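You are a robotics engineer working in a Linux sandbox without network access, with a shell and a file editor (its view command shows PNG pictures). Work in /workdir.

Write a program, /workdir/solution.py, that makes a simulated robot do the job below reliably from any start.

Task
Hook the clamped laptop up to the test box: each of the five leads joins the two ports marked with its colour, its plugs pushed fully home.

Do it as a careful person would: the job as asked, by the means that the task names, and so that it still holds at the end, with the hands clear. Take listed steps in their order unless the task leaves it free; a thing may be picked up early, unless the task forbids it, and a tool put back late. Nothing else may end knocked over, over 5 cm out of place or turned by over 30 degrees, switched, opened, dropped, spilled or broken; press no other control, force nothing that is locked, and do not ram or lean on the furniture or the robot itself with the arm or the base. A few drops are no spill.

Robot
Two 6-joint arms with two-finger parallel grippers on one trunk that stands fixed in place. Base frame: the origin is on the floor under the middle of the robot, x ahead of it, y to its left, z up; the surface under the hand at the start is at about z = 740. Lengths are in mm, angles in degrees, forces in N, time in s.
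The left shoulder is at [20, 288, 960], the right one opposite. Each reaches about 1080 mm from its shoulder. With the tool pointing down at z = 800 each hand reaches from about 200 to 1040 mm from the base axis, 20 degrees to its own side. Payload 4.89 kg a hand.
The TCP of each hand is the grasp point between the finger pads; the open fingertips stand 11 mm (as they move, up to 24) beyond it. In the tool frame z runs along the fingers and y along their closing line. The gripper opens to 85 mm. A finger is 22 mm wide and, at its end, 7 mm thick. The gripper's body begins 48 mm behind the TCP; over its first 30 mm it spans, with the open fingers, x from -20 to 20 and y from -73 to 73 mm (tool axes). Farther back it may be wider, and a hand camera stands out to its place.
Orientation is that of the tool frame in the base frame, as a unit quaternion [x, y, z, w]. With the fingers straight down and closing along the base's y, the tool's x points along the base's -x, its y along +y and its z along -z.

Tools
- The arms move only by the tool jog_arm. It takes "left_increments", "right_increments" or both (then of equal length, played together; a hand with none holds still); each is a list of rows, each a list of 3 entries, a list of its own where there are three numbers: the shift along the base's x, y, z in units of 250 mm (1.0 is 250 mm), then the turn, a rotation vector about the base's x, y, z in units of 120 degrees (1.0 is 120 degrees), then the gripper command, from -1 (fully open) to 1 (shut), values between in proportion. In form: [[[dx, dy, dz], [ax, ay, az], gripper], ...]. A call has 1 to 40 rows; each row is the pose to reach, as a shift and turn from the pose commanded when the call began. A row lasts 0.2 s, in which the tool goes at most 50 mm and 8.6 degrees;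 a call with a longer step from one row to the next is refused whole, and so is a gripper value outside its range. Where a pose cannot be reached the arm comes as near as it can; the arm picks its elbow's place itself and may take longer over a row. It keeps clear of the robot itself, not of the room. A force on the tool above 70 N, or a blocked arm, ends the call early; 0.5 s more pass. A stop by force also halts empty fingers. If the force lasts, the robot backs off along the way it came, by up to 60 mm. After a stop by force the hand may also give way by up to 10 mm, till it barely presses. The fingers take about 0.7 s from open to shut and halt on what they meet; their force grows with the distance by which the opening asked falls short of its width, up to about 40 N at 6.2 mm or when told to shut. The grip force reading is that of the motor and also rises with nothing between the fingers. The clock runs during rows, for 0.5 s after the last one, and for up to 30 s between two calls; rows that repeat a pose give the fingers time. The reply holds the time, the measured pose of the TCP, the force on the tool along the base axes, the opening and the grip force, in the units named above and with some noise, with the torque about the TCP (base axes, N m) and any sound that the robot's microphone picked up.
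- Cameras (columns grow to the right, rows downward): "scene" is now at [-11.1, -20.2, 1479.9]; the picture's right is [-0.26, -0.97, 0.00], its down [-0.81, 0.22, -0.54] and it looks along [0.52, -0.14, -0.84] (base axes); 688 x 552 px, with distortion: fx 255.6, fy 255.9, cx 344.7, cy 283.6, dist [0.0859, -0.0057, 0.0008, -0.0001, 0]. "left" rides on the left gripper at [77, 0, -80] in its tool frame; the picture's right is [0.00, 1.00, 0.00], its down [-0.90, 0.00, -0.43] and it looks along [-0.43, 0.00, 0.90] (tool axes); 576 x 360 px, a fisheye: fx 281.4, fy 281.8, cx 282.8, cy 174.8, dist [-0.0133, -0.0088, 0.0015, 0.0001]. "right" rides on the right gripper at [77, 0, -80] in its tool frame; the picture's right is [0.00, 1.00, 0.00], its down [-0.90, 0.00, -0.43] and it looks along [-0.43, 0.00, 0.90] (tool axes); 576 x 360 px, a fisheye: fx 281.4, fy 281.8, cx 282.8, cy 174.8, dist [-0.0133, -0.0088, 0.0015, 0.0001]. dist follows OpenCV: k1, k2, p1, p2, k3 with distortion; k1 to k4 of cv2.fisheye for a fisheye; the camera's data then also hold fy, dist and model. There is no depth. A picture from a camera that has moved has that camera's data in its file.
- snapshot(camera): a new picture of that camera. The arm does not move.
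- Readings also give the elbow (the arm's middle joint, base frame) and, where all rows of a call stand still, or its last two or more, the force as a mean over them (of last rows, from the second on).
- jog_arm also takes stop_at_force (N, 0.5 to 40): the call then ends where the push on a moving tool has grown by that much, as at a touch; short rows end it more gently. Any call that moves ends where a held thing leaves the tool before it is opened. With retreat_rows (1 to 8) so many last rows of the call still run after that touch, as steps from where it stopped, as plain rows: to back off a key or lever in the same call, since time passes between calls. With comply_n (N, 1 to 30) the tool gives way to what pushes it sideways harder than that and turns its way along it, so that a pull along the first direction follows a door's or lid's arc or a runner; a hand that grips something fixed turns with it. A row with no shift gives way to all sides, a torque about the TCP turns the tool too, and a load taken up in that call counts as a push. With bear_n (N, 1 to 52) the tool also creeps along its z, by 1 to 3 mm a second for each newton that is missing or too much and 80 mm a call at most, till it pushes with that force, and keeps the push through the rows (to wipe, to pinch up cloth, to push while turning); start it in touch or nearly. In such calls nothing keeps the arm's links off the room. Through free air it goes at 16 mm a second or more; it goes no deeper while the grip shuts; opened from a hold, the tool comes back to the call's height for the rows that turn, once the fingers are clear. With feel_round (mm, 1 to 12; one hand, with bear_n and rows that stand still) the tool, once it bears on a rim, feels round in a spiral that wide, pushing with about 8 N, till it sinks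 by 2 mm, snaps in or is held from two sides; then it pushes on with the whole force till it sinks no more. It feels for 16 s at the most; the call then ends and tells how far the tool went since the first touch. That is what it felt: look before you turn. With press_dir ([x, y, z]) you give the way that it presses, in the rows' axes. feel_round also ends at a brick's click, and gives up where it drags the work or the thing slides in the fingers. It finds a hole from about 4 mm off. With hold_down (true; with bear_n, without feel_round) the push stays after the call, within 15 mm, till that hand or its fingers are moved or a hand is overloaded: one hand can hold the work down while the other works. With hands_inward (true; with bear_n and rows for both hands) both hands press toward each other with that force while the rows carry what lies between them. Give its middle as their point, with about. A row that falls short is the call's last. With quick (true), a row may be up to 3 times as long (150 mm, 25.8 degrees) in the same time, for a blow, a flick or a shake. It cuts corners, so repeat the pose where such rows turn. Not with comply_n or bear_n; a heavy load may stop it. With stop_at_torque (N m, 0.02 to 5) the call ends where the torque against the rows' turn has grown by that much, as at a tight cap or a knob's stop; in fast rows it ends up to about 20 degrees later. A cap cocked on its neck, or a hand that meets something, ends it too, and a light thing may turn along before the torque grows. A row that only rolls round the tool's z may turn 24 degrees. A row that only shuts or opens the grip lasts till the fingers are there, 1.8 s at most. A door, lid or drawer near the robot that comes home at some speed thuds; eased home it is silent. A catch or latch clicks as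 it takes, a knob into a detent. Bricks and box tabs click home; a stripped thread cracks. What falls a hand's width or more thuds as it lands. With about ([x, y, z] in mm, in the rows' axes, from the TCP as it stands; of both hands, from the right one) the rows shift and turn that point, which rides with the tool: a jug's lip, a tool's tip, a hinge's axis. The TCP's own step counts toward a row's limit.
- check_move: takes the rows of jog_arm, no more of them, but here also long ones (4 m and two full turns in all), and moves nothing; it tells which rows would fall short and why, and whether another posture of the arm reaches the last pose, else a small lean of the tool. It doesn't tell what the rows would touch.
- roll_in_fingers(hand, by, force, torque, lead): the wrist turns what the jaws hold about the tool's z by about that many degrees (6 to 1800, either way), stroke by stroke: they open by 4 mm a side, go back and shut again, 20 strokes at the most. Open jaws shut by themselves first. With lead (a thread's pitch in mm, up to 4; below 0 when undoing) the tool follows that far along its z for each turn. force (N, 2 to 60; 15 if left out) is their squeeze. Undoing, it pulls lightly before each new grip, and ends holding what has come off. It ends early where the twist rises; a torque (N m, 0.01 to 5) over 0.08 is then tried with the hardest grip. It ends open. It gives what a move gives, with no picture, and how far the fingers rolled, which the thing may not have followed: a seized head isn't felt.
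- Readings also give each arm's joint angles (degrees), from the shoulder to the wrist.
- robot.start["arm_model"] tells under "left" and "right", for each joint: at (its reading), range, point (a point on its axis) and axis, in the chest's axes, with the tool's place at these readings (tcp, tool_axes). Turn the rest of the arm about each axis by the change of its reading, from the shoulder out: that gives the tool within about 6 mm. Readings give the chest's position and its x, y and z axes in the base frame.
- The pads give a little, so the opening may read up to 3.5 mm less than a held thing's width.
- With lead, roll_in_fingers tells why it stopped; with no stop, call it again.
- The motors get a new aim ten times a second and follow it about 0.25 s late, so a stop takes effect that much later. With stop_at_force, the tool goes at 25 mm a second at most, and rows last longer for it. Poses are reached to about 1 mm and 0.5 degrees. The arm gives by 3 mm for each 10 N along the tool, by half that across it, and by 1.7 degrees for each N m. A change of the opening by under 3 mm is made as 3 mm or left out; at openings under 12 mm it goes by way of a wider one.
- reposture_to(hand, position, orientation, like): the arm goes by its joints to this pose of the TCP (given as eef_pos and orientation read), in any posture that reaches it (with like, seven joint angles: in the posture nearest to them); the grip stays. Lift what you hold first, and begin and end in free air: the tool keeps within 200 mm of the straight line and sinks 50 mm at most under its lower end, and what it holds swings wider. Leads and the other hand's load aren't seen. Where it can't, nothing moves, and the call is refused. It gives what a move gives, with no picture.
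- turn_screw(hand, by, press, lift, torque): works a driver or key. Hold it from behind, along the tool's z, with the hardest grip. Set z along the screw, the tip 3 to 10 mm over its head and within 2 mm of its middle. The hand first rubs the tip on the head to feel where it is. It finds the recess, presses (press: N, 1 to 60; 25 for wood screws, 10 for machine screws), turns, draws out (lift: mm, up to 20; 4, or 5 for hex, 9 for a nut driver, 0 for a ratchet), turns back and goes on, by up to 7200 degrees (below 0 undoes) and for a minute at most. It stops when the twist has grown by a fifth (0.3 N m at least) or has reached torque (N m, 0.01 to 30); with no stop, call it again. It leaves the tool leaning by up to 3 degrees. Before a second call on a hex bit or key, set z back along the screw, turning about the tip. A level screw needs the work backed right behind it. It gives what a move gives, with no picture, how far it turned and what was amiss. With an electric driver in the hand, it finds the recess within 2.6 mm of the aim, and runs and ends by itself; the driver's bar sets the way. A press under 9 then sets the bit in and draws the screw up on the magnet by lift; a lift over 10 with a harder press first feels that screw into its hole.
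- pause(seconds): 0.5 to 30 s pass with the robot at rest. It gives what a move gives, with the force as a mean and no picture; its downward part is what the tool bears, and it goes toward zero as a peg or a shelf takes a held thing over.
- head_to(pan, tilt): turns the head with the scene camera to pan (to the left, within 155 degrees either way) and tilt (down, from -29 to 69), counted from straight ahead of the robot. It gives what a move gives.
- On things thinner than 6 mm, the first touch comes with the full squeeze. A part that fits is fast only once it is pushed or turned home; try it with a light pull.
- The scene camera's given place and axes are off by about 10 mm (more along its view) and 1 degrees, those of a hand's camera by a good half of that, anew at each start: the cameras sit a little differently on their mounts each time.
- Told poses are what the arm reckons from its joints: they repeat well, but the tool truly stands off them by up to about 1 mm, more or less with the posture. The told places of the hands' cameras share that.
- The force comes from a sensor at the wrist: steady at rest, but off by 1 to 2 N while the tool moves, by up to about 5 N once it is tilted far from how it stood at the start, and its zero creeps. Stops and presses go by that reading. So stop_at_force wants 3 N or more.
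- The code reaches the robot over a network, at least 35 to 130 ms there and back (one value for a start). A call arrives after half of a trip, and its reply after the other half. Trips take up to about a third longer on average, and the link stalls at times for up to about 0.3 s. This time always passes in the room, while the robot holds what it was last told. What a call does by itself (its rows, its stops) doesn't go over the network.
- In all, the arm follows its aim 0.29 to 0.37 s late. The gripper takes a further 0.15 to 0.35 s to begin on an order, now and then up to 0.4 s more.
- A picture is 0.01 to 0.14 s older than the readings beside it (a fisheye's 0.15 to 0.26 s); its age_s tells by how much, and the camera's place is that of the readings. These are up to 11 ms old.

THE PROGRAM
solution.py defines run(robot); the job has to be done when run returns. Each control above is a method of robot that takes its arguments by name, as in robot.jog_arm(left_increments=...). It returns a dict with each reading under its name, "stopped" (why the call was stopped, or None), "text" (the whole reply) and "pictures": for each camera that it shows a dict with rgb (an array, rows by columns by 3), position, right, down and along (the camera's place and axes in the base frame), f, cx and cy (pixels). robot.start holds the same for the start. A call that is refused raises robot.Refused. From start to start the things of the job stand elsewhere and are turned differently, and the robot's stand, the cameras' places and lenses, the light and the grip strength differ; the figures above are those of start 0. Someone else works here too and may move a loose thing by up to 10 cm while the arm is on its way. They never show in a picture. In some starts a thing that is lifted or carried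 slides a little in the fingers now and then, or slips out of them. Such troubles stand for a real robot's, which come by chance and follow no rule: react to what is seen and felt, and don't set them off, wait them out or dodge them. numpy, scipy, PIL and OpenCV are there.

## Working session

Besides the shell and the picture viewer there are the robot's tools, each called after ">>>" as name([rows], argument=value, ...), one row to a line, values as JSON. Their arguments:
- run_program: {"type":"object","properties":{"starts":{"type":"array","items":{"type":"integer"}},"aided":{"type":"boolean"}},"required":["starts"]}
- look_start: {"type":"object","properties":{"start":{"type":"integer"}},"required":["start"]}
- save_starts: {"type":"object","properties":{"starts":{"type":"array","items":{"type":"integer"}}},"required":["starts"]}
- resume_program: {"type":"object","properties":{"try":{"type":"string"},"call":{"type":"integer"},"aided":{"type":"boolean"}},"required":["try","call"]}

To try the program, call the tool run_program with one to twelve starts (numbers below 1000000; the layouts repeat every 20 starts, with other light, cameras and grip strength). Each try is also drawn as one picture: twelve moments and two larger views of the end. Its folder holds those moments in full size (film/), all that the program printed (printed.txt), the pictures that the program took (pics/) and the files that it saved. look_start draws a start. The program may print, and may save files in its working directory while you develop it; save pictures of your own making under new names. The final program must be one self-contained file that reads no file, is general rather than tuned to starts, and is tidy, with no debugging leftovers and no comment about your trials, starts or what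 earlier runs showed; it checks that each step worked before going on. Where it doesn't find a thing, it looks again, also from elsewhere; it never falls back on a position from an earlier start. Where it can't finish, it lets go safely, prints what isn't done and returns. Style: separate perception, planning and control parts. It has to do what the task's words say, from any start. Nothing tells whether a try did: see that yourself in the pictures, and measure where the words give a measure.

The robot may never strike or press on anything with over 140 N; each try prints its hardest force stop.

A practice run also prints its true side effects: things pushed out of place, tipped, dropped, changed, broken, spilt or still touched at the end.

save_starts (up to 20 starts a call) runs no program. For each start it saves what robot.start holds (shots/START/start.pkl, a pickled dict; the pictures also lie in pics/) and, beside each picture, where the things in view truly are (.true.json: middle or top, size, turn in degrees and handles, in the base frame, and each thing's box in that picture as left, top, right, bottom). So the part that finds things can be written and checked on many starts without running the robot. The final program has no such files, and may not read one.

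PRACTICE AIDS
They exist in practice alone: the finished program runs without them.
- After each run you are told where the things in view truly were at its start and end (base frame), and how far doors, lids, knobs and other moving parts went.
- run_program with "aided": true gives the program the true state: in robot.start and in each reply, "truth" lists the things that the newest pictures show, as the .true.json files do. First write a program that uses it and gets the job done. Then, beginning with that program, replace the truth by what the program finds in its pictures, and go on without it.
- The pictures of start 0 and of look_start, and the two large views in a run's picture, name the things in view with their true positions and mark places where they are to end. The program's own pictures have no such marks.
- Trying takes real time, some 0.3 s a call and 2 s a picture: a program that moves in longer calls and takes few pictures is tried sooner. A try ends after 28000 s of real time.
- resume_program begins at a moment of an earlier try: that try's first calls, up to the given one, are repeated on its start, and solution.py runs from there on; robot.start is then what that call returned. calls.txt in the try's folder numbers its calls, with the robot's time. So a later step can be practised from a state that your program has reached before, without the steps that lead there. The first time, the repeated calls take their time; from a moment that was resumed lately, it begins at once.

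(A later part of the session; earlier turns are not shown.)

```bash
cd /workdir; cat dev/p0_head.py dev/p1_view.py
```

```text
"""Hook the clamped laptop up to the test box with the five coloured leads.

Perception finds the two rows of ports, calibrates the hand cameras on them and
fits plug models to pictures. Planning picks the next plug, the hand and the
grasp. Control moves the arms, feels each plug home and checks every step.
Lengths are in mm, angles in degrees and forces in N, in the robot's base frame.
"""
from collections import Counter
from dataclasses import dataclass, replace
from functools import lru_cache
from itertools import islice, product

import cv2
import numpy as np
from numpy.lib.stride_tricks import sliding_window_view
from scipy.ndimage import gaussian_filter1d
from scipy.optimize import least_squares, linear_sum_assignment
from scipy.spatial import cKDTree
from scipy.spatial.transform import Rotation
from scipy.special import erf

# =============================================================================
# Geometry and the shapes of the things
# =============================================================================

UP = np.array([0.0, 0.0, 1.0])
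FINGERS_DOWN = np.diag([-1.0, 1.0, -1.0])
NOMINAL_TABLE_Z = 740.0
PORT_HEIGHT = 42.0
RELIEF_LENGTH = 10.0
CAMERA_IN_TOOL = np.array([77.0, 0.0, -80.0])
CAMERA_TILT = 25.5
FULL_OPENING = 85.0
PAD_HALF_WIDTH = 11.0
PAD_THICKNESS = 7.0
TABLE_HALF_WIDTH = 560.0

LYING_SPREAD = (4, 4, 1, 4, 3, 8)
PILED_SPREAD = (3, 3, 3, 14, 7, 6)
HELD_SPREAD = (0.7, 1.5, 0.5, 2, 2, 2)
ROLLED_SPREAD = (0.7, 1.5, 1, 8, 2, 2)
SLID_SPREAD = (5, 1.5, 5, 2, 15, 2)
SEATED_SPREAD = (6, 0.7, 0.3, 2, 2, 2)

TRACE_STEP = 4.0
LEAD_LENGTH = 640.0
SURE_SUPPORT = 0.68

GRASP_LEAN = 13.0
TRAVEL_HEIGHT = 160.0
CARRY_HEIGHT = 112.0
TUG_LIFT = 20.0
TUG_COST = 25.0
LITTER_COST = 2.0
NEAREST_EASY_X = 340.0
SLACK_RADIUS = 430.0
SLACK_LENGTH = 540.0
SLACK_LOOP = 490.0
HOME_GAP = 0.8
LOOSE_GAP = 2.0
MAX_HELD_ROLL = 43.0
MAX_PUSH = 52.0
MAX_TURNS = 60
SURVEY_VIEWS = ((210, 30, 22, 0), (210, -30, 22, 0), (160, 0, 25, 20), (160, 0, 25, -20), (190, 0, 38, 0),
                (180, 20, 32, -10), (180, -20, 32, 10))
OVERVIEW_PLACES = ((-85, 0), (-170, 170), (-170, -170), (20, 0))
PORT_VIEWS = ((0, 0, 0), (25, -10, 0), (-25, -10, 0), (0, -25, 0))
ENTRY_SHIFTS = ((0, 0), (0, -1.2), (0, 1.2), (1.0, 0), (-1.0, 0), (1.0, -1.5), (-1.0, -1.5), (1.0, 1.5), (-1.0, 1.5))


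def turn(axes, *angles):
    """Rotation matrix from intrinsic turns about the named axes."""
    angles = angles if len(angles) > 1 else angles[0]
    return Rotation.from_euler(axes.upper(), angles, degrees=True).as_matrix()


def from_rotvec(vector):
    return Rotation.from_rotvec(vector, degrees=True).as_matrix()


def to_rotvec(matrix):
    return Rotation.from_matrix(matrix).as_rotvec(degrees=True)


def wrap(angle):
    return (angle + 180.0) % 360.0 - 180.0


def direction(heading):
    return np.array([np.cos(np.radians(heading)), np.sin(np.radians(heading)), 0.0])


def unit(vectors):
    return vectors / np.linalg.norm(vectors, axis=-1, keepdims=True)


def box_corners(xs, ys, zs):
    return np.array(list(product(xs, ys, zs)), float)


class Pose:
    """A frame: its origin p and its axes as the columns of R."""

    def __init__(self, p=(0.0, 0.0, 0.0), R=np.eye(3)):
        self.p, self.R = np.array(p, float), np.array(R, float)

    def __matmul__(self, other):
        return Pose(self.apply(other.p), self.R @ other.R)

    def apply(self, points):
        return np.asarray(points, float) @ self.R.T + self.p

    def local(self, points):
        return (np.asarray(points, float) - self.p) @ self.R

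    def inverse(self):
        return Pose(-self.p @ self.R, self.R.T)

    def shifted(self, vector):
        return Pose(self.p + vector, self.R)

    def nudged(self, step):
        """This frame after a shift and a turn, both in its own axes."""
        return self @ Pose(step[:3], from_rotvec(step[3:]))

    def offset_to(self, other):
        """The step for which nudged() gives the other frame."""
        return np.r_[self.local(other.p), to_rotvec(self.R.T @ other.R)]

    @property
    def heading(self):
        return np.degrees(np.arctan2(self.R[1, 0], self.R[0, 0]))

    def levelled(self, z):
        """The level frame with the same heading at the height z."""
        return Pose([*self.p[:2], z], turn("z", self.heading))

    def unrolled(self):
        """The frame with the same x axis whose y axis is level."""
        return Pose(self.p, turn("zy", self.heading, -np.degrees(np.arcsin(self.R[2, 0]))))


@dataclass(frozen=True)
class Lead:
    """A kind of lead. A plug's frame sits on the front of its body, x toward the tip.

    sunk is how far that frame lies behind the device's face when the plug is home.
    """
    name: str
    rgb: tuple
    is_round: bool
    length: float
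    width: float
    height: float
    tip_length: float
    hole: tuple
    cable: float
    relief: tuple
    sunk: float = 0.0


LEADS = (
    Lead("yellow", (0.90, 0.72, 0.10), False, 27.6, 15.0, 12.4, 13.0, (12.9, 9.2), 5.4, (8.7, 6.0)),
    Lead("blue", (0.13, 0.33, 0.78), False, 29.8, 20.0, 10.5, 9.0, (15.2, 5.7), 5.0, (8.5, 5.9)),
    Lead("red", (0.78, 0.15, 0.15), False, 29.6, 16.0, 8.5, 9.0, (13.2, 5.7), 4.2, (7.8, 5.2)),
    Lead("green", (0.15, 0.60, 0.25), True, 28.0, 9.4, 9.4, 14.0, (4.7, 4.7), 3.6, (7.8, 4.3), 0.55),
    Lead("black", (0.10, 0.10, 0.10), True, 29.8, 10.9, 10.9, 9.5, (6.7, 6.7), 4.0, (8.1, 5.1), 0.55),
)
BLACK = LEADS[-1]


@dataclass(frozen=True)
class Device:
    """The laptop or the box. Its frame sits on the middle port, x into the device.

    The looks are rectangles (y from, y to, other axis from, to, grey) painted in turn:
    top_look along x on its top, front_look by height over the table on its front.
    """
    name: str
    width: float
    depth: float
    height: float
    pitch: float
    bar_height: float
    top_look: tuple
    front_look: tuple


LAPTOP = Device(
    "laptop", 212.0, 320.0, 58.0, 38.0, 29.0,
    top_look=((-140, 140, -18, 250, 0.5), (-106, 106, 0, 250, 0.45), (-106, 106, -18, -2, 0.22),
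              (-82, -20, 27, 54, 0.95), (92, 122, 135, 190, 0.2), (-122, -92, 135, 190, 0.2)),
    front_look=((-102, 102, 14, 40, 1.0), (-102, 102, 33, 40, 0.45)))
BOX = Device(
    "box", 226.0, 150.0, 107.0, 40.0, 31.0,
    top_look=((-140, 140, -36, 175, 0.55), (-113, 113, 0, 150, 1.0), (-113, 113, -18, 0, 0.25))
    + tuple((y - 2.5, y + 2.5, 50, 120, 0.2) for y in range(-73, 68, 14)),
    front_look=((-108, 108, 14, 52, 1.0),)
    + tuple((y - 4, y + 4, 39, 45, 0.2) for y in range(-80, 81, 40)))
DEVICES = (LAPTOP, BOX)
PORTS = tuple(product(DEVICES, LEADS))


def port_offsets(device):
    """The five ports in the device's frame, from left to right."""
    return np.array([[0.0, (2 - i) * device.pitch, 0.0] for i in range(5)])


def finger_reach(opening):
    """How far the fingertips stand beyond the TCP."""
    return np.interp(opening, [0, 20, 36, 50, 65, 85], [24.0, 23.8, 22.6, 20.8, 17.6, 11.0])


def hand_boxes(opening):
    """Boxes (x range, y range, z range) in the tool frame that enclose the hand."""
    half, tip = opening / 2, finger_reach(opening)
    knuckle = 64.0 + 9.0 * opening / FULL_OPENING
    elbow = min(half + 32.0, knuckle)
    finger = [((-11, 11), (half, half + PAD_THICKNESS), (tip - 38, tip)),
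              ((-11, 11), (half + PAD_THICKNESS, half + 13), (tip - 40, tip - 8)),
              ((-15, 15), (half * 0.7, half + 17), (tip - 52, tip - 36)),
              ((-18, 18), (half * 0.5, elbow), (-45, tip - 44)),
              ((-20, 20), (0, (elbow + knuckle) / 2 + 3), (-60, -45)),
              ((-20, 20), (0, knuckle), (-100, -60))]
    mirrored = [(xs, (-ys[1], -ys[0]), zs) for xs, ys, zs in finger]
    body = [((-40, 40), (-40, 40), (-200, -98)), ((-58, -30), (-19, 19), (-123, -82)),
            ((62, 100), (-16, 16), (-118, -82))]
    return finger + mirrored + body


@lru_cache(maxsize=None)
def hand_points(opening):
    """Points along the edges of the hand's boxes, in the tool frame."""
    points = []
    for ranges in hand_boxes(opening):
        for axis, (low, high) in enumerate(ranges):
            steps = list(ranges)
            steps[axis] = np.linspace(low, high, 2 + int((high - low) / 12))
            points.append(box_corners(*steps))
    return np.vstack(points)


@dataclass
class Block:
    """An obstacle: a box given by its ranges along a frame's axes."""
    frame: Pose
    ranges: tuple

    def distance(self, points):
        """Of each point from the box; below zero inside it."""
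        low, high = np.array(self.ranges, float).T
        beyond = np.abs(self.frame.local(points) - (low + high) / 2) - (high - low) / 2
        return np.linalg.norm(np.maximum(beyond, 0), axis=-1) + np.minimum(beyond.max(-1), 0)

    def hides(self, eye, points, margin=1.5):
        """Whether the box lies on the line of sight from the eye to each point."""
        low, high = np.array(self.ranges, float).T
        start = self.frame.local(eye)
        run = self.frame.local(points) - start + 1e-9
        first, second = (low - margin - start) / run, (high + margin - start) / run
        enter, leave = np.minimum(first, second).max(-1), np.maximum(first, second).min(-1)
        return (enter < leave) & (enter < 1) & (leave > 0)


def device_blocks(device, frame):
    """The device's case, its foot plate and the clamps or screws at its sides."""
    half, floor = device.width / 2, -PORT_HEIGHT
    return [Block(frame, ((0, device.depth), (-half, half), (floor, floor + device.height))),
            Block(frame, ((0, device.depth), (-half - 15, half + 15), (floor, floor + 5))),
            Block(frame, ((120, device.depth), (-half - 20, half + 20), (floor, floor + 75)))]


def seated_block(lead, port):
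    """A plug in its port, with the stiff first stretch of its cable."""
    half = np.array([lead.width, lead.height]) / 2
    return Block(port, ((-lead.length - 25, 0), (-half[0], half[0]), (-half[1] - 2, half[1])))


# =============================================================================
# Perception
# =============================================================================

class View:
    """A picture with its camera. mount corrects the told place of the camera."""

    def __init__(self, picture, mount=np.zeros(6), tool=None, opening=None):
        self.picture, self.tool, self.opening = picture, tool, opening
        u, _, vt = np.linalg.svd(np.array([picture[k] for k in ("right", "down", "along")]).T)
        self.pose = Pose(picture["position"], u @ vt).nudged(mount)
        self.focal = np.array([picture["f"], picture.get("fy", picture["f"])])
        self.centre = np.array([picture["cx"], picture["cy"]])
        self.size = np.array(picture["rgb"].shape[1::-1])
        self._cache = {}

    def project(self, points):
        q = self.pose.local(points)
        k = self.picture.get("dist", np.zeros(5))
        if self.picture.get("model") == "fisheye":
            radius = np.hypot(q[..., 0], q[..., 1]) + 1e-9
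            angle = np.arctan2(radius, q[..., 2])
            bent = angle * np.polyval([k[3], k[2], k[1], k[0], 1.0], angle ** 2)
            flat = q[..., :2] * (bent / radius)[..., None]
        else:
            x, y = (q[..., i] / np.maximum(q[..., 2], 1.0) for i in (0, 1))
            r2 = x * x + y * y
            gain = np.polyval([k[4], k[1], k[0], 1.0], np.minimum(r2, 4.0))
            flat = np.stack([x * gain + 2 * k[2] * x * y + k[3] * (r2 + 2 * x * x),
                             y * gain + 2 * k[3] * x * y + k[2] * (r2 + 2 * y * y)], -1)
        return flat * self.focal + self.centre

    def sample(self, image, points):
        """Values of a picture-sized image at a grid of points in the room."""
        return read_pixels(image, self.project(points))

    def _cached(self, key, make):
        if key not in self._cache:
            self._cache[key] = make()
        return self._cache[key]

    @property
    def rgb(self):
        """The picture scaled so that its typical grey is (1, 1, 1)."""
        def balance():
            rgb = self.picture["rgb"].astype(np.float32)
            pixels = rgb[::3, ::3].reshape(-1, 3)
            high, low = pixels.max(1), pixels.min(1)
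            grey = (high > 0.45 * np.percentile(high, 85)) & (low > 0.6 * high)
            return rgb / np.maximum(np.median(pixels[grey] if grey.any() else pixels, 0), 1.0)
        return self._cached("rgb", balance)

    @property
    def grey(self):
        return self._cached("grey", lambda: self.rgb.mean(2))

    @property
    def clear(self):
        """1 where the picture shows the room, 0 on the hand and outside the lens's circle."""
        def outline():
            rows, cols = np.indices(self.size[::-1])
            mask = np.ones(rows.shape, np.uint8)
            if self.tool is not None:
                mask[np.hypot(cols - self.centre[0], rows - self.centre[1]) > 278] = 0
                for ranges in hand_boxes(self.opening)[:12]:
                    steps = [np.linspace(low, high, 3) for low, high in ranges]
                    pixels = self.project(self.tool.apply(box_corners(*steps)))
                    cv2.fillConvexPoly(mask, cv2.convexHull(np.round(pixels).astype(np.int32)), 0)
            return mask.astype(np.float32)
        return self._cached("clear", outline)

    def tint(self, lead):
        """How much of the lead's colour each pixel holds; it mixes linearly across an edge."""
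        def measure():
            r, g, b = np.moveaxis(self.rgb, 2, 0)
            return {"yellow": lambda: np.minimum(r, g) - b - 0.6 * np.abs(r - 1.25 * g),
                    "red": lambda: r - np.maximum(g, b) - 1.5 * np.abs(g - b),
                    "green": lambda: g - np.maximum(r, b),
                    "blue": lambda: b - np.maximum(r, g),
                    "black": lambda: -np.maximum(np.maximum(r, g), b)}[lead.name]()
        return self._cached(("tint", lead.name), measure)

    def likeness(self, lead):
        """From 0 to 1: how surely each pixel shows the lead, whatever the shade."""
        def measure():
            bright = self.rgb.max(2)
            if lead is not BLACK:
                return np.clip((self.tint(lead) / (bright + 0.25) - 0.07) / 0.13, 0, 1)
            disc = cv2.getStructuringElement(cv2.MORPH_ELLIPSE, (45, 45))
            greyest = cv2.GaussianBlur(np.minimum(self.rgb.min(2), 1.3), (0, 0), 1.0)
            padded = cv2.copyMakeBorder(greyest, 45, 45, 45, 45, cv2.BORDER_REPLICATE)
            ground = cv2.morphologyEx(padded, cv2.MORPH_CLOSE, disc)[45:-45, 45:-45]
            return np.clip((0.72 - bright / (ground + 0.02)) / 0.22, 0, 1)
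        return self._cached(("likeness", lead.name), measure)

    def other_colours(self, lead):
        """From 0 to 1: how surely each pixel shows one of the other coloured leads."""
        return self._cached(("others", lead.name), lambda: np.max(
            [self.likeness(other) for other in LEADS if other not in (lead, BLACK)], 0))


def read_pixels(image, pixels):
    pixels = np.clip(pixels, -10, 5000).astype(np.float32)
    return cv2.remap(image, pixels[..., 0], pixels[..., 1], cv2.INTER_LINEAR)


def plane_grid(pose, xs, ys):
    """Points of a frame's xy plane: rows run along xs, columns along ys."""
    x, y = np.meshgrid(xs, ys, indexing="ij")
    return pose.apply(np.stack([x, y, np.zeros_like(x)], -1))


def paint(rectangles, step):
    """Draws rectangles over the first one. Returns the image and its row and column values."""
    y0, y1, a0, a1, _ = rectangles[0]
    rows, cols = np.arange(a0, a1, step / 3), np.arange(y0, y1, step / 3)
    image = np.zeros((len(rows), len(cols)), np.float32)
    for y0, y1, a0, a1, grey in rectangles:
        image[np.ix_((rows >= a0) & (rows < a1), (cols >= y0) & (cols < y1))] = grey
    return cv2.GaussianBlur(image, (0, 0), 2.5)[::3, ::3], rows[::3], cols[::3]


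def best_match(image, template):
    _, score, _, (col, row) = cv2.minMaxLoc(cv2.matchTemplate(image, template, cv2.TM_CCOEFF_NORMED))
    return score, row, col


# ---- The devices and their ports --------------------------------------------

def find_device(view, device):
    """Rough frame of a device from its top in a scene picture, or None."""
    step = 3.0
    template, rows, cols = paint(device.top_look, step)
    xs, ys = np.arange(300, 1150, step), np.arange(-750, 750, step)
    best_score, best = 0.5, None
    for yaw in range(-24, 25, 3):
        plane = Pose([0, 0, NOMINAL_TABLE_Z + device.height], turn("z", yaw))
        score, row, col = best_match(view.sample(view.grey, plane_grid(plane, xs, ys)), template)
        if score > best_score:
            front = [xs[row] - rows[0], ys[col] - cols[0], PORT_HEIGHT - device.height]
            best_score, best = score, plane @ Pose(front)
    return best


def front_plane(frame):
    """The frame whose x runs up a device's front from the table, y along it."""
    return frame @ Pose([0, 0, -PORT_HEIGHT], turn("y", -90))


def align_front(view, device, guess, reach):
    """Frame within reach of the guess under which a device's front fits a hand picture, or None."""
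    step, bar = 0.8, device.bar_height
    labels = []
    for y in port_offsets(device)[:, 1]:
        half = device.pitch / 2 - 2.5
        labels += [(y - half, y + half, bar - 1.3, bar + 1.3, 0.3),
                   (y - 13, y + 13, bar - 8.5, bar - 3, 0.6)]
    template, rows, cols = paint(device.front_look + tuple(labels), step)
    heights = np.arange(rows[0] - 14.0, rows[-1] + 14.0, step)
    ys = np.arange(cols[0] - reach, cols[-1] + reach, step)
    darkest = view.rgb.min(2)

    def attempt(frame):
        image = view.sample(darkest, plane_grid(front_plane(frame), heights, ys))
        score, row, col = best_match(image, template)
        return score, frame @ Pose([0, ys[col] - cols[0], heights[row] - rows[0]])

    depths = 15.0 * np.arange(-(reach // 15), reach // 15 + 1)
    score, frame = max((attempt(guess @ Pose([depth, 0, 0])) for depth in depths), key=lambda t: t[0])
    for size in (4.0, 2.0, 1.0, 0.5):
        for _ in range(4):
            steps = [sign * size * np.eye(6)[axis] * scale
                     for axis, scale in ((0, 2.5), (5, 1.0), (3, 0.3)) for sign in (-1, 1)]
            new_score, new_frame = max((attempt(frame.nudged(s)) for s in steps), key=lambda t: t[0])
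            if new_score <= score:
                break
            score, frame = new_score, new_frame
    return frame if score > 0.6 and abs(frame.p[2] - guess.p[2]) < 25.0 else None


def bar_mismatch(view, device, frame):
    """For each port and lead, how unlike the lead's colour the port's mark is."""
    wanted = np.log(np.array([lead.rgb for lead in LEADS]) + 0.25)
    costs = []
    for y in port_offsets(device)[:, 1]:
        grid = plane_grid(front_plane(frame), device.bar_height + np.arange(-1.5, 1.6, 0.5),
                          y + np.arange(-12, 13.0))
        strips = view.sample(view.rgb, grid).mean(1)
        shade = np.log(strips[np.argmin(strips.min(1))] + 0.05)
        hue_error = (shade - shade.mean()) - 0.6 * (wanted - wanted.mean(1, keepdims=True))
        costs.append((hue_error ** 2).sum(1))
    return np.array(costs)


def hole_cover(u, v, size, is_round, blur):
    """Share of a blurred hole at the places u, v from its middle."""
    if is_round:
        radius = np.hypot(u, v) + 1e-6
        sigma = np.hypot(blur[0] * u, blur[1] * v) / radius + 1e-6
        return 0.5 + 0.5 * erf((size[0] / 2 - radius) / sigma / np.sqrt(2))
    across, upward = (erf((s / 2 - a) / b / np.sqrt(2)) + erf((s / 2 + a) / b / np.sqrt(2))
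                      for a, s, b in zip((u, v), size, blur))
    return across * upward / 4


def hole_patch(lead, margin):
    """A grid over a port's hole and the face around it, in the port's frame."""
    wide, high = np.array(lead.hole) / 2 + [margin, 0.7 * margin]
    u, v = np.meshgrid(np.linspace(-wide, wide, int(5 * wide)), np.linspace(-high, high, int(5 * high)))
    return np.stack([np.zeros_like(u), u, v], -1)


def measure_hole(view, port, lead, reach=3.0, margin=3.5):
    """The port's frame shifted to where the picture shows its framed hole, or None."""
    size, patch = np.array(lead.hole), hole_patch(lead, margin)
    u, v = patch[..., 1], patch[..., 2]
    pixels = view.project(port.apply([[0, 0, 0], [0, 1, 0], [0, 0, 1]]))
    blur = np.linalg.norm(np.linalg.inv((pixels[1:] - pixels[0]).T), axis=1)
    basis = np.stack([np.ones_like(u), u, v, hole_cover(u, v, size, lead.is_round, blur),
                      hole_cover(u, v, size + 1.4, lead.is_round, blur)], -1).reshape(-1, 5)
    inverse = np.linalg.pinv(basis)

    def misfit(shift):
        values = view.sample(view.grey, port.apply(patch + [0, *shift])).ravel()
        weights = inverse @ values
        left = basis @ weights - values
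        trend = basis[:, :3] @ np.linalg.lstsq(basis[:, :3], values, rcond=None)[0] - values
        return left @ left / (trend @ trend + 1e-9) + (weights[3] > 0)

    steps = np.linspace(-reach, reach, 7)
    shift = np.array(min(product(steps, 0.8 * steps), key=misfit))
    for step in (0.5, 0.3, 0.2):
        for axis in np.eye(2) * step:
            before, here, after = misfit(shift - axis), misfit(shift), misfit(shift + axis)
            bend = max(before + after - 2 * here, 1e-9)
            shift = shift + axis * np.clip((before - after) / (2 * bend), -1.5, 1.5)
    return port @ Pose([0, *shift]) if misfit(shift) < 0.35 else None


class Survey:
    """What one hand has measured of the ports, together with its camera's mount."""

    def __init__(self, frames):
        self.frames = dict(frames)
        self.guesses = dict(frames)
        self.mount = np.zeros(6)
        self.mismatch = {device: np.zeros((5, 5)) for device in DEVICES}
        self.sightings = []
        self.error = np.inf

    def order(self, device):
        """The leads that belong in the device's ports, from left to right."""
        return [LEADS[i] for i in linear_sum_assignment(self.mismatch[device])[1]]

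    def port(self, device, lead):
        return self.frames[device] @ Pose(port_offsets(device)[self.order(device).index(lead)])

    @property
    def table_z(self):
        return np.mean([frame.p[2] for frame in self.frames.values()]) - PORT_HEIGHT

    def seen(self, device):
        return sum(sighting[0] is device for sighting in self.sightings)

    def add(self, view, device):
        """Takes in a picture of a device's front. Returns whether it showed the ports."""
        frame = align_front(view, device, self.frames[device], 14 if self.seen(device) else 60)
        if frame is None:
            return False
        if not self.sightings:
            shift = (frame.p - self.frames[device].p) * [1, 1, 0]
            self.frames = {other: guess.shifted(shift) for other, guess in self.frames.items()}
            self.guesses = dict(self.frames)
        self.mismatch[device] += bar_mismatch(view, device, frame)
        offsets, pixels = [], []
        for offset, lead in zip(port_offsets(device), self.order(device)):
            port = frame @ Pose(offset)
            in_sight = view.sample(view.clear, port.apply(hole_patch(lead, 6.0))).min() == 1
            hole = measure_hole(view, port, lead) if in_sight else None
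            if hole:
                offsets.append(offset)
                pixels.append(view.project(hole.p))
        if len(offsets) < 3:
            return False
        self.sightings.append((device, view.picture, np.array(offsets), np.array(pixels)))
        self._adjust()
        return True

    def _adjust(self):
        """Fits the mount and both devices to all sightings."""
        def unpack(x):
            return {device: self.guesses[device].nudged([*x[i:i + 3], 0, 0, x[i + 3]])
                    for device, i in zip(DEVICES, (6, 10))}

        def pixel_errors(x):
            frames = unpack(x)
            return np.concatenate([(View(picture, x[:6]).project(frames[device].apply(offsets)) - pixels).ravel()
                                   for device, picture, offsets, pixels in self.sightings])

        spread = np.array([5, 5, 5, 0.8, 0.8, 0.8] + [40, 40, 4, 8] * 2)
        x = least_squares(lambda x: np.r_[pixel_errors(x), 0.3 * x / spread], np.zeros(14)).x
        x = least_squares(lambda x: np.r_[pixel_errors(x), 0.3 * x / spread], x, loss="cauchy", f_scale=0.5).x
        self.mount, self.frames = x[:6], unpack(x)
        self.error = np.median(np.abs(pixel_errors(x)))


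def find_table_edge(view, frame):
    """Distance from the ports' plane to the table's near edge, from a scene picture."""
    distances = np.arange(150, 600, 2.0)
    plane = frame @ Pose([0, 0, -PORT_HEIGHT])
    profile = np.median(view.sample(view.grey, plane_grid(plane, -distances, np.arange(-200, 200, 4.0))), 1)
    dark = np.flatnonzero(profile < 0.62 * np.median(profile[:40]))
    return distances[dark[0]] if len(dark) else distances[-1]
```

```bash
cd /workdir; cat dev/p2_plugs.py dev/p3_table.py
```

```text
# ---- Plugs -------------------------------------------------------------------

def ring(x, diameter, count=20):
    angles = np.linspace(0, 2 * np.pi, count, endpoint=False)
    return np.c_[np.full(count, x), np.cos(angles) * diameter / 2, np.sin(angles) * diameter / 2]


def plug_parts(lead):
    """Corner points of the convex parts of a plug: body, strain relief, start of the cable."""
    if lead.is_round:
        body = np.vstack([ring(0, lead.width - 1.2), ring(-0.6, lead.width),
                          ring(0.6 - lead.length, lead.width), ring(-lead.length, lead.width - 1.2)])
    else:
        half = np.array([lead.length, lead.width, lead.height]) / 2
        signs = box_corners((-1, 1), (-1, 1), (-1, 1))
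        body = np.vstack([signs * (half - 0.7 * (1 - axis)) for axis in np.eye(3)]) - [half[0], 0, 0]
    end = -lead.length - RELIEF_LENGTH
    return (body, np.vstack([ring(-lead.length, lead.relief[0], 12), ring(end, lead.relief[1], 12)]),
            np.vstack([ring(end + 1, lead.cable + 1, 8), ring(end - 12, lead.cable + 3, 8)]))


def plug_outline(view, lead, pose):
    """Points of the plug on its outline in a picture, with the outline's outward normals."""
    parts = plug_parts(lead)
    pixels = [view.project(pose.apply(part)).astype(np.float32) for part in parts]
    orders = [cv2.convexHull(p, returnPoints=False).ravel() for p in pixels]
    points, normals = [], []
    for i in (0, 1):
        ends, corners = pixels[i][orders[i]], parts[i][orders[i]]
        ends, corners = np.vstack([ends, ends[:1]]), np.vstack([corners, corners[:1]])
        sides = np.diff(ends, axis=0)
        run = np.r_[0, np.cumsum(np.linalg.norm(sides, axis=1))]
        for at in np.arange(0.7, run[-1], 1.5):
            k = np.searchsorted(run, at) - 1
            share = (at - run[k]) / (run[k + 1] - run[k])
            pixel = ends[k] + share * sides[k]
            if all(cv2.pointPolygonTest(pixels[j][orders[j]], (float(pixel[0]), float(pixel[1])), True) < -1.5
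                   for j in range(3) if j != i):
                normal = np.array([sides[k, 1], -sides[k, 0]]) / (run[k + 1] - run[k])
                points.append(corners[k] + share * (corners[k + 1] - corners[k]))
                normals.append(normal * np.sign(normal @ (pixel - ends.mean(0))))
    return np.reshape(points, (-1, 3)), np.reshape(normals, (-1, 2))


def find_edges(view, lead, pixels, normals, reach):
    """How far along each normal the plug's colour ends, and how sure that is (0 to 1)."""
    step = 0.5
    along = np.arange(-reach - 3, reach + 3.1, step)
    lines = pixels[:, None] + along[None, :, None] * normals[:, None]
    tint, like = (read_pixels(image, lines) for image in (view.tint(lead), view.likeness(lead)))
    fall = -gaussian_filter1d(tint, 1.2, axis=1, order=1, mode="nearest") / step
    inner, outer = np.roll(like, 4, 1), np.roll(like, -5, 1)
    if lead is BLACK:
        sure = np.clip(fall / 0.07, 0, 1) * np.clip(1.6 + 2.0 * np.roll(tint, 4, 1), 0, 1)
        sure *= read_pixels(view.clear, lines + 1.5 * normals[:, None]) > 0.5
    else:
        sure = np.clip(fall / 0.04, 0, 1) * np.clip(inner * (1.25 - outer), 0, 1)
    peak = (fall >= np.roll(fall, 1, 1)) & (fall > np.roll(fall, -1, 1)) & (np.abs(along) <= reach)
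    merit = peak * sure * np.sqrt(np.maximum(fall, 0)) / (1 + (along / reach) ** 2)
    rows, best = np.arange(len(pixels)), np.clip(merit.argmax(1), 1, len(along) - 2)
    before, here, after = (fall[rows, best + k] for k in (-1, 0, 1))
    offsets = along[best] + step * (after - before) / np.maximum(2 * (2 * here - before - after), 1e-9)
    inside = np.all((pixels > 4) & (pixels < view.size - 5), axis=1)
    return np.clip(offsets, -reach, reach), sure[rows, best] * (merit[rows, best] > 0) * inside


@dataclass
class Fit:
    """A plug's pose, and the share of its outline that the pictures bear out."""
    pose: Pose
    support: float


def outline_errors(view, lead, pose, reach):
    """For each outline point: how it follows the pose's six axes, its error, and how sure that is.

    A seventh column stands for the shade next to the pads, which pulls an edge inward.
    """
    points, normals = plug_outline(view, lead, pose)
    if len(points) < 8:
        return np.zeros((30, 7)), np.zeros(30), np.zeros(30)
    pixels = view.project(pose.apply(points))
    offsets, sure = find_edges(view, lead, pixels, normals, reach)
    shaded = read_pixels(view.clear, (pixels + 2.5 * normals)[None])[0] < 0.5
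    slopes = [((view.project(pose.nudged(0.1 * axis).apply(points)) - pixels) * normals).sum(1) / 0.1
              for axis in np.eye(6)]
    keep = ~shaded if lead is BLACK and shaded.mean() < 0.9 else np.ones_like(shaded)
    return np.column_stack([*slopes, -1.0 * shaded])[keep], offsets[keep], sure[keep]


def fit_plug(views, lead, start, spread, reach=6.0, prior=None):
    """Fits the plug's outline to pictures. spread: how far it may lie from the prior, per axis."""
    pose, prior, support = start, prior or start, 0.0
    stiffness = np.r_[spread, 0.6] ** -2.0
    for span in (reach, reach, 0.7 * reach, 0.5 * reach, 2.5, 2.0, 1.8, 1.8):
        errors = [outline_errors(view, lead, pose, max(span, 1.8)) for view in views]
        slopes, offsets, sure = (np.concatenate(column) for column in zip(*errors))
        scale, step = max(0.4 * span, 0.5), np.zeros(7)
        for _ in range(4):
            weight = sure / (1 + ((offsets - slopes @ step) / scale) ** 2) / (3.0 * scale) ** 2
            step = np.linalg.solve(slopes.T @ (slopes * weight[:, None]) + np.diag(stiffness),
                                   slopes.T @ (weight * offsets) + np.r_[pose.offset_to(prior), 0.6] * stiffness)
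        pose = pose.nudged(step[:6])
        support = np.mean((sure > 0.3) & (np.abs(offsets - slopes @ step) < 0.9))
    return Fit(pose, support)


def lying_pose(lead, x, y, heading, table_z, roll=0.0, pitch=0.0):
    """Frame of a plug that lies on the table with the middle of its body at x, y."""
    axes = turn("zyx", heading, pitch, roll)
    height = np.abs(axes[2]) @ [lead.length, lead.width, lead.height]
    return Pose([x, y, table_z + height / 2], axes) @ Pose([lead.length / 2, 0, 0])


def body_middle(lead, pose):
    return pose.apply([-lead.length / 2, 0, 0])


def overlaps(lead, pose, other):
    """Whether the other plug would lie on the body or the strain relief of the first."""
    ahead, side, _ = (body_middle(lead, other) - body_middle(lead, pose)) @ turn("z", pose.heading)
    return -1.2 < ahead / lead.length < 0.8 and abs(side) < 0.8 * lead.width


def plug_roll(lead, pose):
    """How far a plug is rolled from lying flat, from -90 to 90; either face may be up."""
    return 0.0 if lead.is_round else wrap(2 * np.degrees(np.arctan2(pose.R[2, 1], pose.R[2, 2]))) / 2


@lru_cache(maxsize=None)
def plug_kernels(length, width, heading, step):
    """Averaging kernels over a lying plug: body, cable's start, left and right flank, tip."""
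    axis = np.arange(-round(36 / step), round(36 / step) + 1) * step
    x, y = np.meshgrid(axis, axis, indexing="ij")
    ahead, side = direction(heading), direction(heading + 90)
    a, s = x * ahead[0] + y * ahead[1], x * side[0] + y * side[1]
    half, wide = length / 2, width / 2

    def strip(a0, a1, s0, s1):
        weight = (np.clip(np.minimum(a - a0, a1 - a) / step + 0.5, 0, 1)
                  * np.clip(np.minimum(s - s0, s1 - s) / step + 0.5, 0, 1))
        return (weight / weight.sum()).astype(np.float32).ravel()

    return (strip(1 - half, half - 1, 0.5 - wide, wide - 0.5), strip(-half - 17, -half - 3, -1.8, 1.8),
            strip(-half - 15, half, wide + 2.5, wide + 6.5), strip(-half - 15, half, -wide - 6.5, -wide - 2.5),
            strip(half + 3, half + 12, -4, 4))


def spot_plugs(view, lead, plane, xs, ys, allowed):
    """Likely lying plugs in a patch of the table, best first, as (score, frame)."""
    grid = plane_grid(plane.shifted(0.65 * lead.height * UP), xs, ys)
    step = xs[1] - xs[0]
    clear = view.sample(view.clear, grid)
    like = view.sample(view.likeness(lead), grid) * clear
    others = view.sample(view.other_colours(lead), grid)
    filled = np.maximum(like, 0.7 * others * cv2.dilate(like, np.ones((int(9 / step) | 1,) * 2)))
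    rows, cols = np.nonzero((cv2.blur(filled, (int(8 / step) | 1,) * 2) > 0.6) & allowed(grid))
    if not len(rows):
        return []
    pad = round(36 / step)
    images = np.pad(filled, pad), np.pad(np.maximum(like, 0.5 * (1 - clear)), pad, constant_values=0.5)
    windows = [sliding_window_view(image, (2 * pad + 1,) * 2)[rows, cols].reshape(len(rows), -1) for image in images]
    postures = np.array(list(product(range(0, 360, 6), (0,) if lead.is_round else (0, 90))))
    kernels = np.array([plug_kernels(lead.length, lead.height if roll else lead.width, heading, step)
                        for heading, roll in postures])
    body, cable = (windows[0] @ kernels[:, k].T for k in (0, 1))
    left, right, tip = (windows[1] @ kernels[:, k].T for k in (2, 3, 4))
    scores = (body - 0.4 * (1 - cable) - 0.6 * np.minimum(left, right) - 0.2 * np.maximum(left, right) - 0.8 * tip
              - 0.12 * (postures[:, 1] > 0))
    first = scores.argmax(1)
    second = np.where(np.abs(wrap(postures[:, 0] - postures[first, :1])) > 100, scores, -1.0).argmax(1)
    cells, choices, places = np.tile(np.arange(len(rows)), 2), np.r_[first, second], grid[rows, cols]
    found = []
    for k in np.argsort(-scores[cells, choices]):
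        score, (heading, roll), place = scores[cells[k], choices[k]], postures[choices[k]], places[cells[k]]
        if score < 0.45 or len(found) == 16:
            break
        if all(np.linalg.norm(place - other) > 9.0 or abs(wrap(heading - way)) > 90 for _, other, way, _ in found):
            found.append((score, place, heading, roll))
    return [(score, lying_pose(lead, *place[:2], heading + plane.heading, plane.p[2], roll))
            for score, place, heading, roll in found]


def plug_evidence(view, lead, pose):
    """What else speaks for a lying plug: leads that cover its body, and the shine of its metal tip."""
    half = (lead.height if abs(plug_roll(lead, pose)) > 45 else lead.width) / 2 - 1.5
    body = plane_grid(pose.levelled(pose.p[2] + 0.2 * lead.height),
                      np.linspace(2 - lead.length, -2, 12), np.linspace(-half, half, 5))
    tip = plane_grid(pose.levelled(pose.p[2]), np.linspace(3, lead.tip_length - 1, 6), np.linspace(-1.2, 1.2, 3))
    shine = np.clip(view.sample(view.grey, tip).max(), 0.5, 1.4) - 1.2
    return 0.3 * view.sample(view.other_colours(lead), body).mean() + 0.15 * shine


def fit_lying(views, lead, pose, table_z):
    """A loose plug's frame from two pictures; it may lie rolled, nose down or on top of something."""
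    best = fit_plug(views, lead, pose, PILED_SPREAD, reach=5.0)
    x, y, _ = body_middle(lead, pose)
    tilts = [(0, 0), (0, 20)] + [(roll, 0) for roll in (30, -30, 60, -60, 90) if not lead.is_round]
    for lift, tilt in product((0.0, 5.0, 11.0), tilts):
        if best.support < 0.92:
            fit = fit_plug(views, lead, lying_pose(lead, x, y, pose.heading, table_z + lift, *tilt), PILED_SPREAD)
            best = fit if fit.support > best.support + 0.04 else best
    return best

# ---- The table with its leads ------------------------------------------------

class Site:
    """The fixed things and the plugs already seated. Its frame lies on the table between the devices."""

    def __init__(self, survey, edge):
        self.survey, self.edge = survey, edge
        self.seated = set()
        left, right = (survey.frames[device].p for device in DEVICES)
        heading = np.degrees(np.arctan2(right[0] - left[0], left[1] - right[1]))
        self.frame = Pose((left + right) / 2 - PORT_HEIGHT * UP, turn("z", heading))
        self.table_z = self.frame.p[2]

    @property
    def blocks(self):
        return ([block for device in DEVICES for block in device_blocks(device, self.survey.frames[device])]
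                + [seated_block(lead, self.survey.port(device, lead)) for device, lead in self.seated])

    def open_ports(self, lead):
        return [device for device in DEVICES if (device, lead) not in self.seated]

    def clearance(self, points):
        return min(block.distance(points).min() for block in self.blocks)

    def in_sight(self, view, points):
        """Whether the picture shows each point, past the hand and the fixed things."""
        visible = view.sample(view.clear, points) > 0.5
        for block in self.blocks:
            visible &= ~block.hides(view.pose.p, points)
        return visible

    def on_table(self, points, margin=0.0):
        local = self.frame.local(points)
        return (local[..., 0] > margin - self.edge) & (np.abs(local[..., 1]) < TABLE_HALF_WIDTH - margin)


def find_plugs(view, lead, site, plane, xs, ys):
    """The loose plugs of a lead that a picture shows in a patch of the table, best first."""
    def allowed(grid):
        return site.in_sight(view, grid) & site.on_table(grid, 4.0 if lead is BLACK else -20.0)

    fits = []
    for score, pose in spot_plugs(view, lead, plane, xs, ys, allowed):
        fit = fit_plug([view], lead, pose, LYING_SPREAD, reach=4.0)
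        fits.append(Fit(fit.pose, (score + fit.support) / 2 + plug_evidence(view, lead, fit.pose)))
    plugs = []
    for fit in sorted(fits, key=lambda fit: -fit.support):
        if fit.support > 0.45 and not any(overlaps(lead, plug.pose, fit.pose) for plug in plugs):
            plugs.append(fit)
    return plugs


def trace_cable(view, lead, pose, site, length=220.0):
    """Level frames along a plug's cable as the picture shows it, TRACE_STEP apart, each facing the plug."""
    height = site.table_z + lead.cable / 2 + 1.0
    sight = pose.apply([-lead.length - RELIEF_LENGTH, 0, 0]) - view.pose.p
    frame = Pose(view.pose.p + sight * (height - view.pose.p[2]) / sight[2], turn("z", pose.heading))
    blur = 1.5 * view.focal[0] / np.linalg.norm(sight)
    ridge = cv2.GaussianBlur(view.likeness(lead) * view.clear, (0, 0), blur)
    cover = np.max([view.likeness(other) for other in LEADS], 0)
    bends = np.arange(-36.0, 36.1, 3.0)
    rays = -np.arange(3.0, 13.0)[:, None] * np.array([direction(bend) for bend in bends])[:, None]
    frames, last_seen, doubt = [], 0, 0.0
    while len(frames) * TRACE_STEP < length and doubt < 24.0:
        scores = view.sample(ridge, frame.apply(rays)).mean(1) - 0.1 * (bends / 30.0) ** 2
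        frame = frame @ Pose(R=turn("z", bends[scores.argmax()])) @ Pose([-TRACE_STEP, 0, 0])
        frames.append(frame)
        point = frame.p[None, None]
        in_sight = site.in_sight(view, point).all()
        if in_sight and view.sample(ridge, point).max() > 0.4:
            last_seen, doubt = len(frames), 0.0
        else:
            doubt += TRACE_STEP * (1.0 if in_sight and view.sample(cover, point).max() < 0.5 else 0.4)
    return frames[:last_seen]


def guess_free_end(view, lead, port, site):
    """Where the cable of a seated plug goes out of sight, as a plug's frame, or None."""
    trace = [frame for frame in trace_cable(view, lead, port, site, LEAD_LENGTH) if site.on_table(frame.p, 10.0)]
    if len(trace) < 30:
        return None
    end = trace[-3] @ Pose([-lead.length - RELIEF_LENGTH, 0, 0], turn("z", 180))
    return end.levelled(site.table_z + lead.height / 2)


@dataclass
class Litter:
    """The points of the table that leads cover, the area of each, and whose they are."""
    points: np.ndarray
    owners: np.ndarray
    area: float

    def _less(self, lead, covered):
        keep = ~(covered & np.isin(self.owners, [LEADS.index(lead), LEADS.index(BLACK)]))
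        return Litter(self.points[keep], self.owners[keep], self.area)

    def apart_from(self, lead, pose, trace):
        """What is left when a plug and its traced cable, as seen in another picture, are taken away."""
        spine = [pose.apply([-back, 0, 0]) for back in range(0, 44, 4)] + [frame.p for frame in trace]
        return self._less(lead, cKDTree(spine).query(self.points)[0] < lead.width / 2 + 6.0)

    def without(self, view, lead, pose, trace):
        """What is left when a plug and its traced cable, as seen in the same picture, are taken away."""
        own = np.zeros(view.size[::-1], np.uint8)
        parts = [pose.apply(part) for part in plug_parts(lead)[:2]]
        parts += [frame.apply(box_corners((-TRACE_STEP, 2 * TRACE_STEP), (-4, 4), (0,))) for frame in trace]
        for part in parts:
            cv2.fillConvexPoly(own, cv2.convexHull(np.round(view.project(part)).astype(np.int32)), 1)
        pixels = np.clip(np.round(view.project(self.points)), 0, view.size - 1).astype(int)
        return self._less(lead, cv2.dilate(own, np.ones((5, 5)))[pixels[:, 1], pixels[:, 0]] > 0)


def find_litter(view, site, plane, xs, ys, raised=()):
    """The leads on a patch of the table. Those that hang from a port may also be at the raised heights."""
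    layers = np.zeros((len(LEADS), len(xs), len(ys)))
    for height in (*raised, 3.0):
        grid = plane_grid(plane.shifted(height * UP), xs, ys)
        in_sight = site.in_sight(view, grid) & site.on_table(grid, 8.0)
        for layer, lead in zip(layers, LEADS):
            if height not in raised or len(site.open_ports(lead)) < len(DEVICES):
                like = view.sample(view.likeness(lead), grid) * (0.9 if lead is BLACK else 1.0)
                np.maximum(layer, like * in_sight, out=layer)
    taken = layers.max(0) > 0.6
    return Litter(grid[taken], layers.argmax(0)[taken], (xs[1] - xs[0]) ** 2)


def find_held(view, lead, expected):
    """The plug between the fingers; it may have slid from where it is expected."""
    spread = ROLLED_SPREAD if abs(plug_roll(lead, view.tool.inverse() @ expected)) > 10.0 else HELD_SPREAD
    steady = fit_plug([view], lead, expected, spread, reach=4.0)
    starts = ((0, 0, 0), (0, -4, 0), (0, 4, 0), (-5, 0, 0), (5, 0, 0), (0, 2, -15), (0, -2, 15))
    best = max((fit_plug([view], lead, expected.nudged([x, 0, z, 0, pitch, 0]), SLID_SPREAD, reach=8.0)
                for x, z, pitch in starts), key=lambda fit: fit.support)
    return best if best.support > steady.support + (0.3 if lead is BLACK else 0.13) else steady


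def is_fouled(view, lead, pose, port):
    """Whether another lead's cable runs between a held plug and the port ahead of it."""
    first, last = pose.apply([2.0, 0, lead.height / 2]), port.apply([0, 0, lead.height / 2 + 2.0])
    strip = np.linspace(first, last, 24)[:, None] + np.linspace(-3.0, 3.0, 5)[:, None] * port.R[:, 1]
    return view.sample(view.other_colours(lead), strip).max(0).mean() > 0.9


def seated_gap(view, lead, port):
    """Gap between a port and the body of the plug in it, or None if it shows no plug."""
    fits = [fit_plug([view], lead, port @ Pose([-gap, 0, 0]), SEATED_SPREAD, reach=4.0) for gap in (0, 5, 10)]
    best = max(fits, key=lambda fit: fit.support)
    return lead.sunk - port.local(best.pose.p)[0] if best.support > 0.45 else None
```

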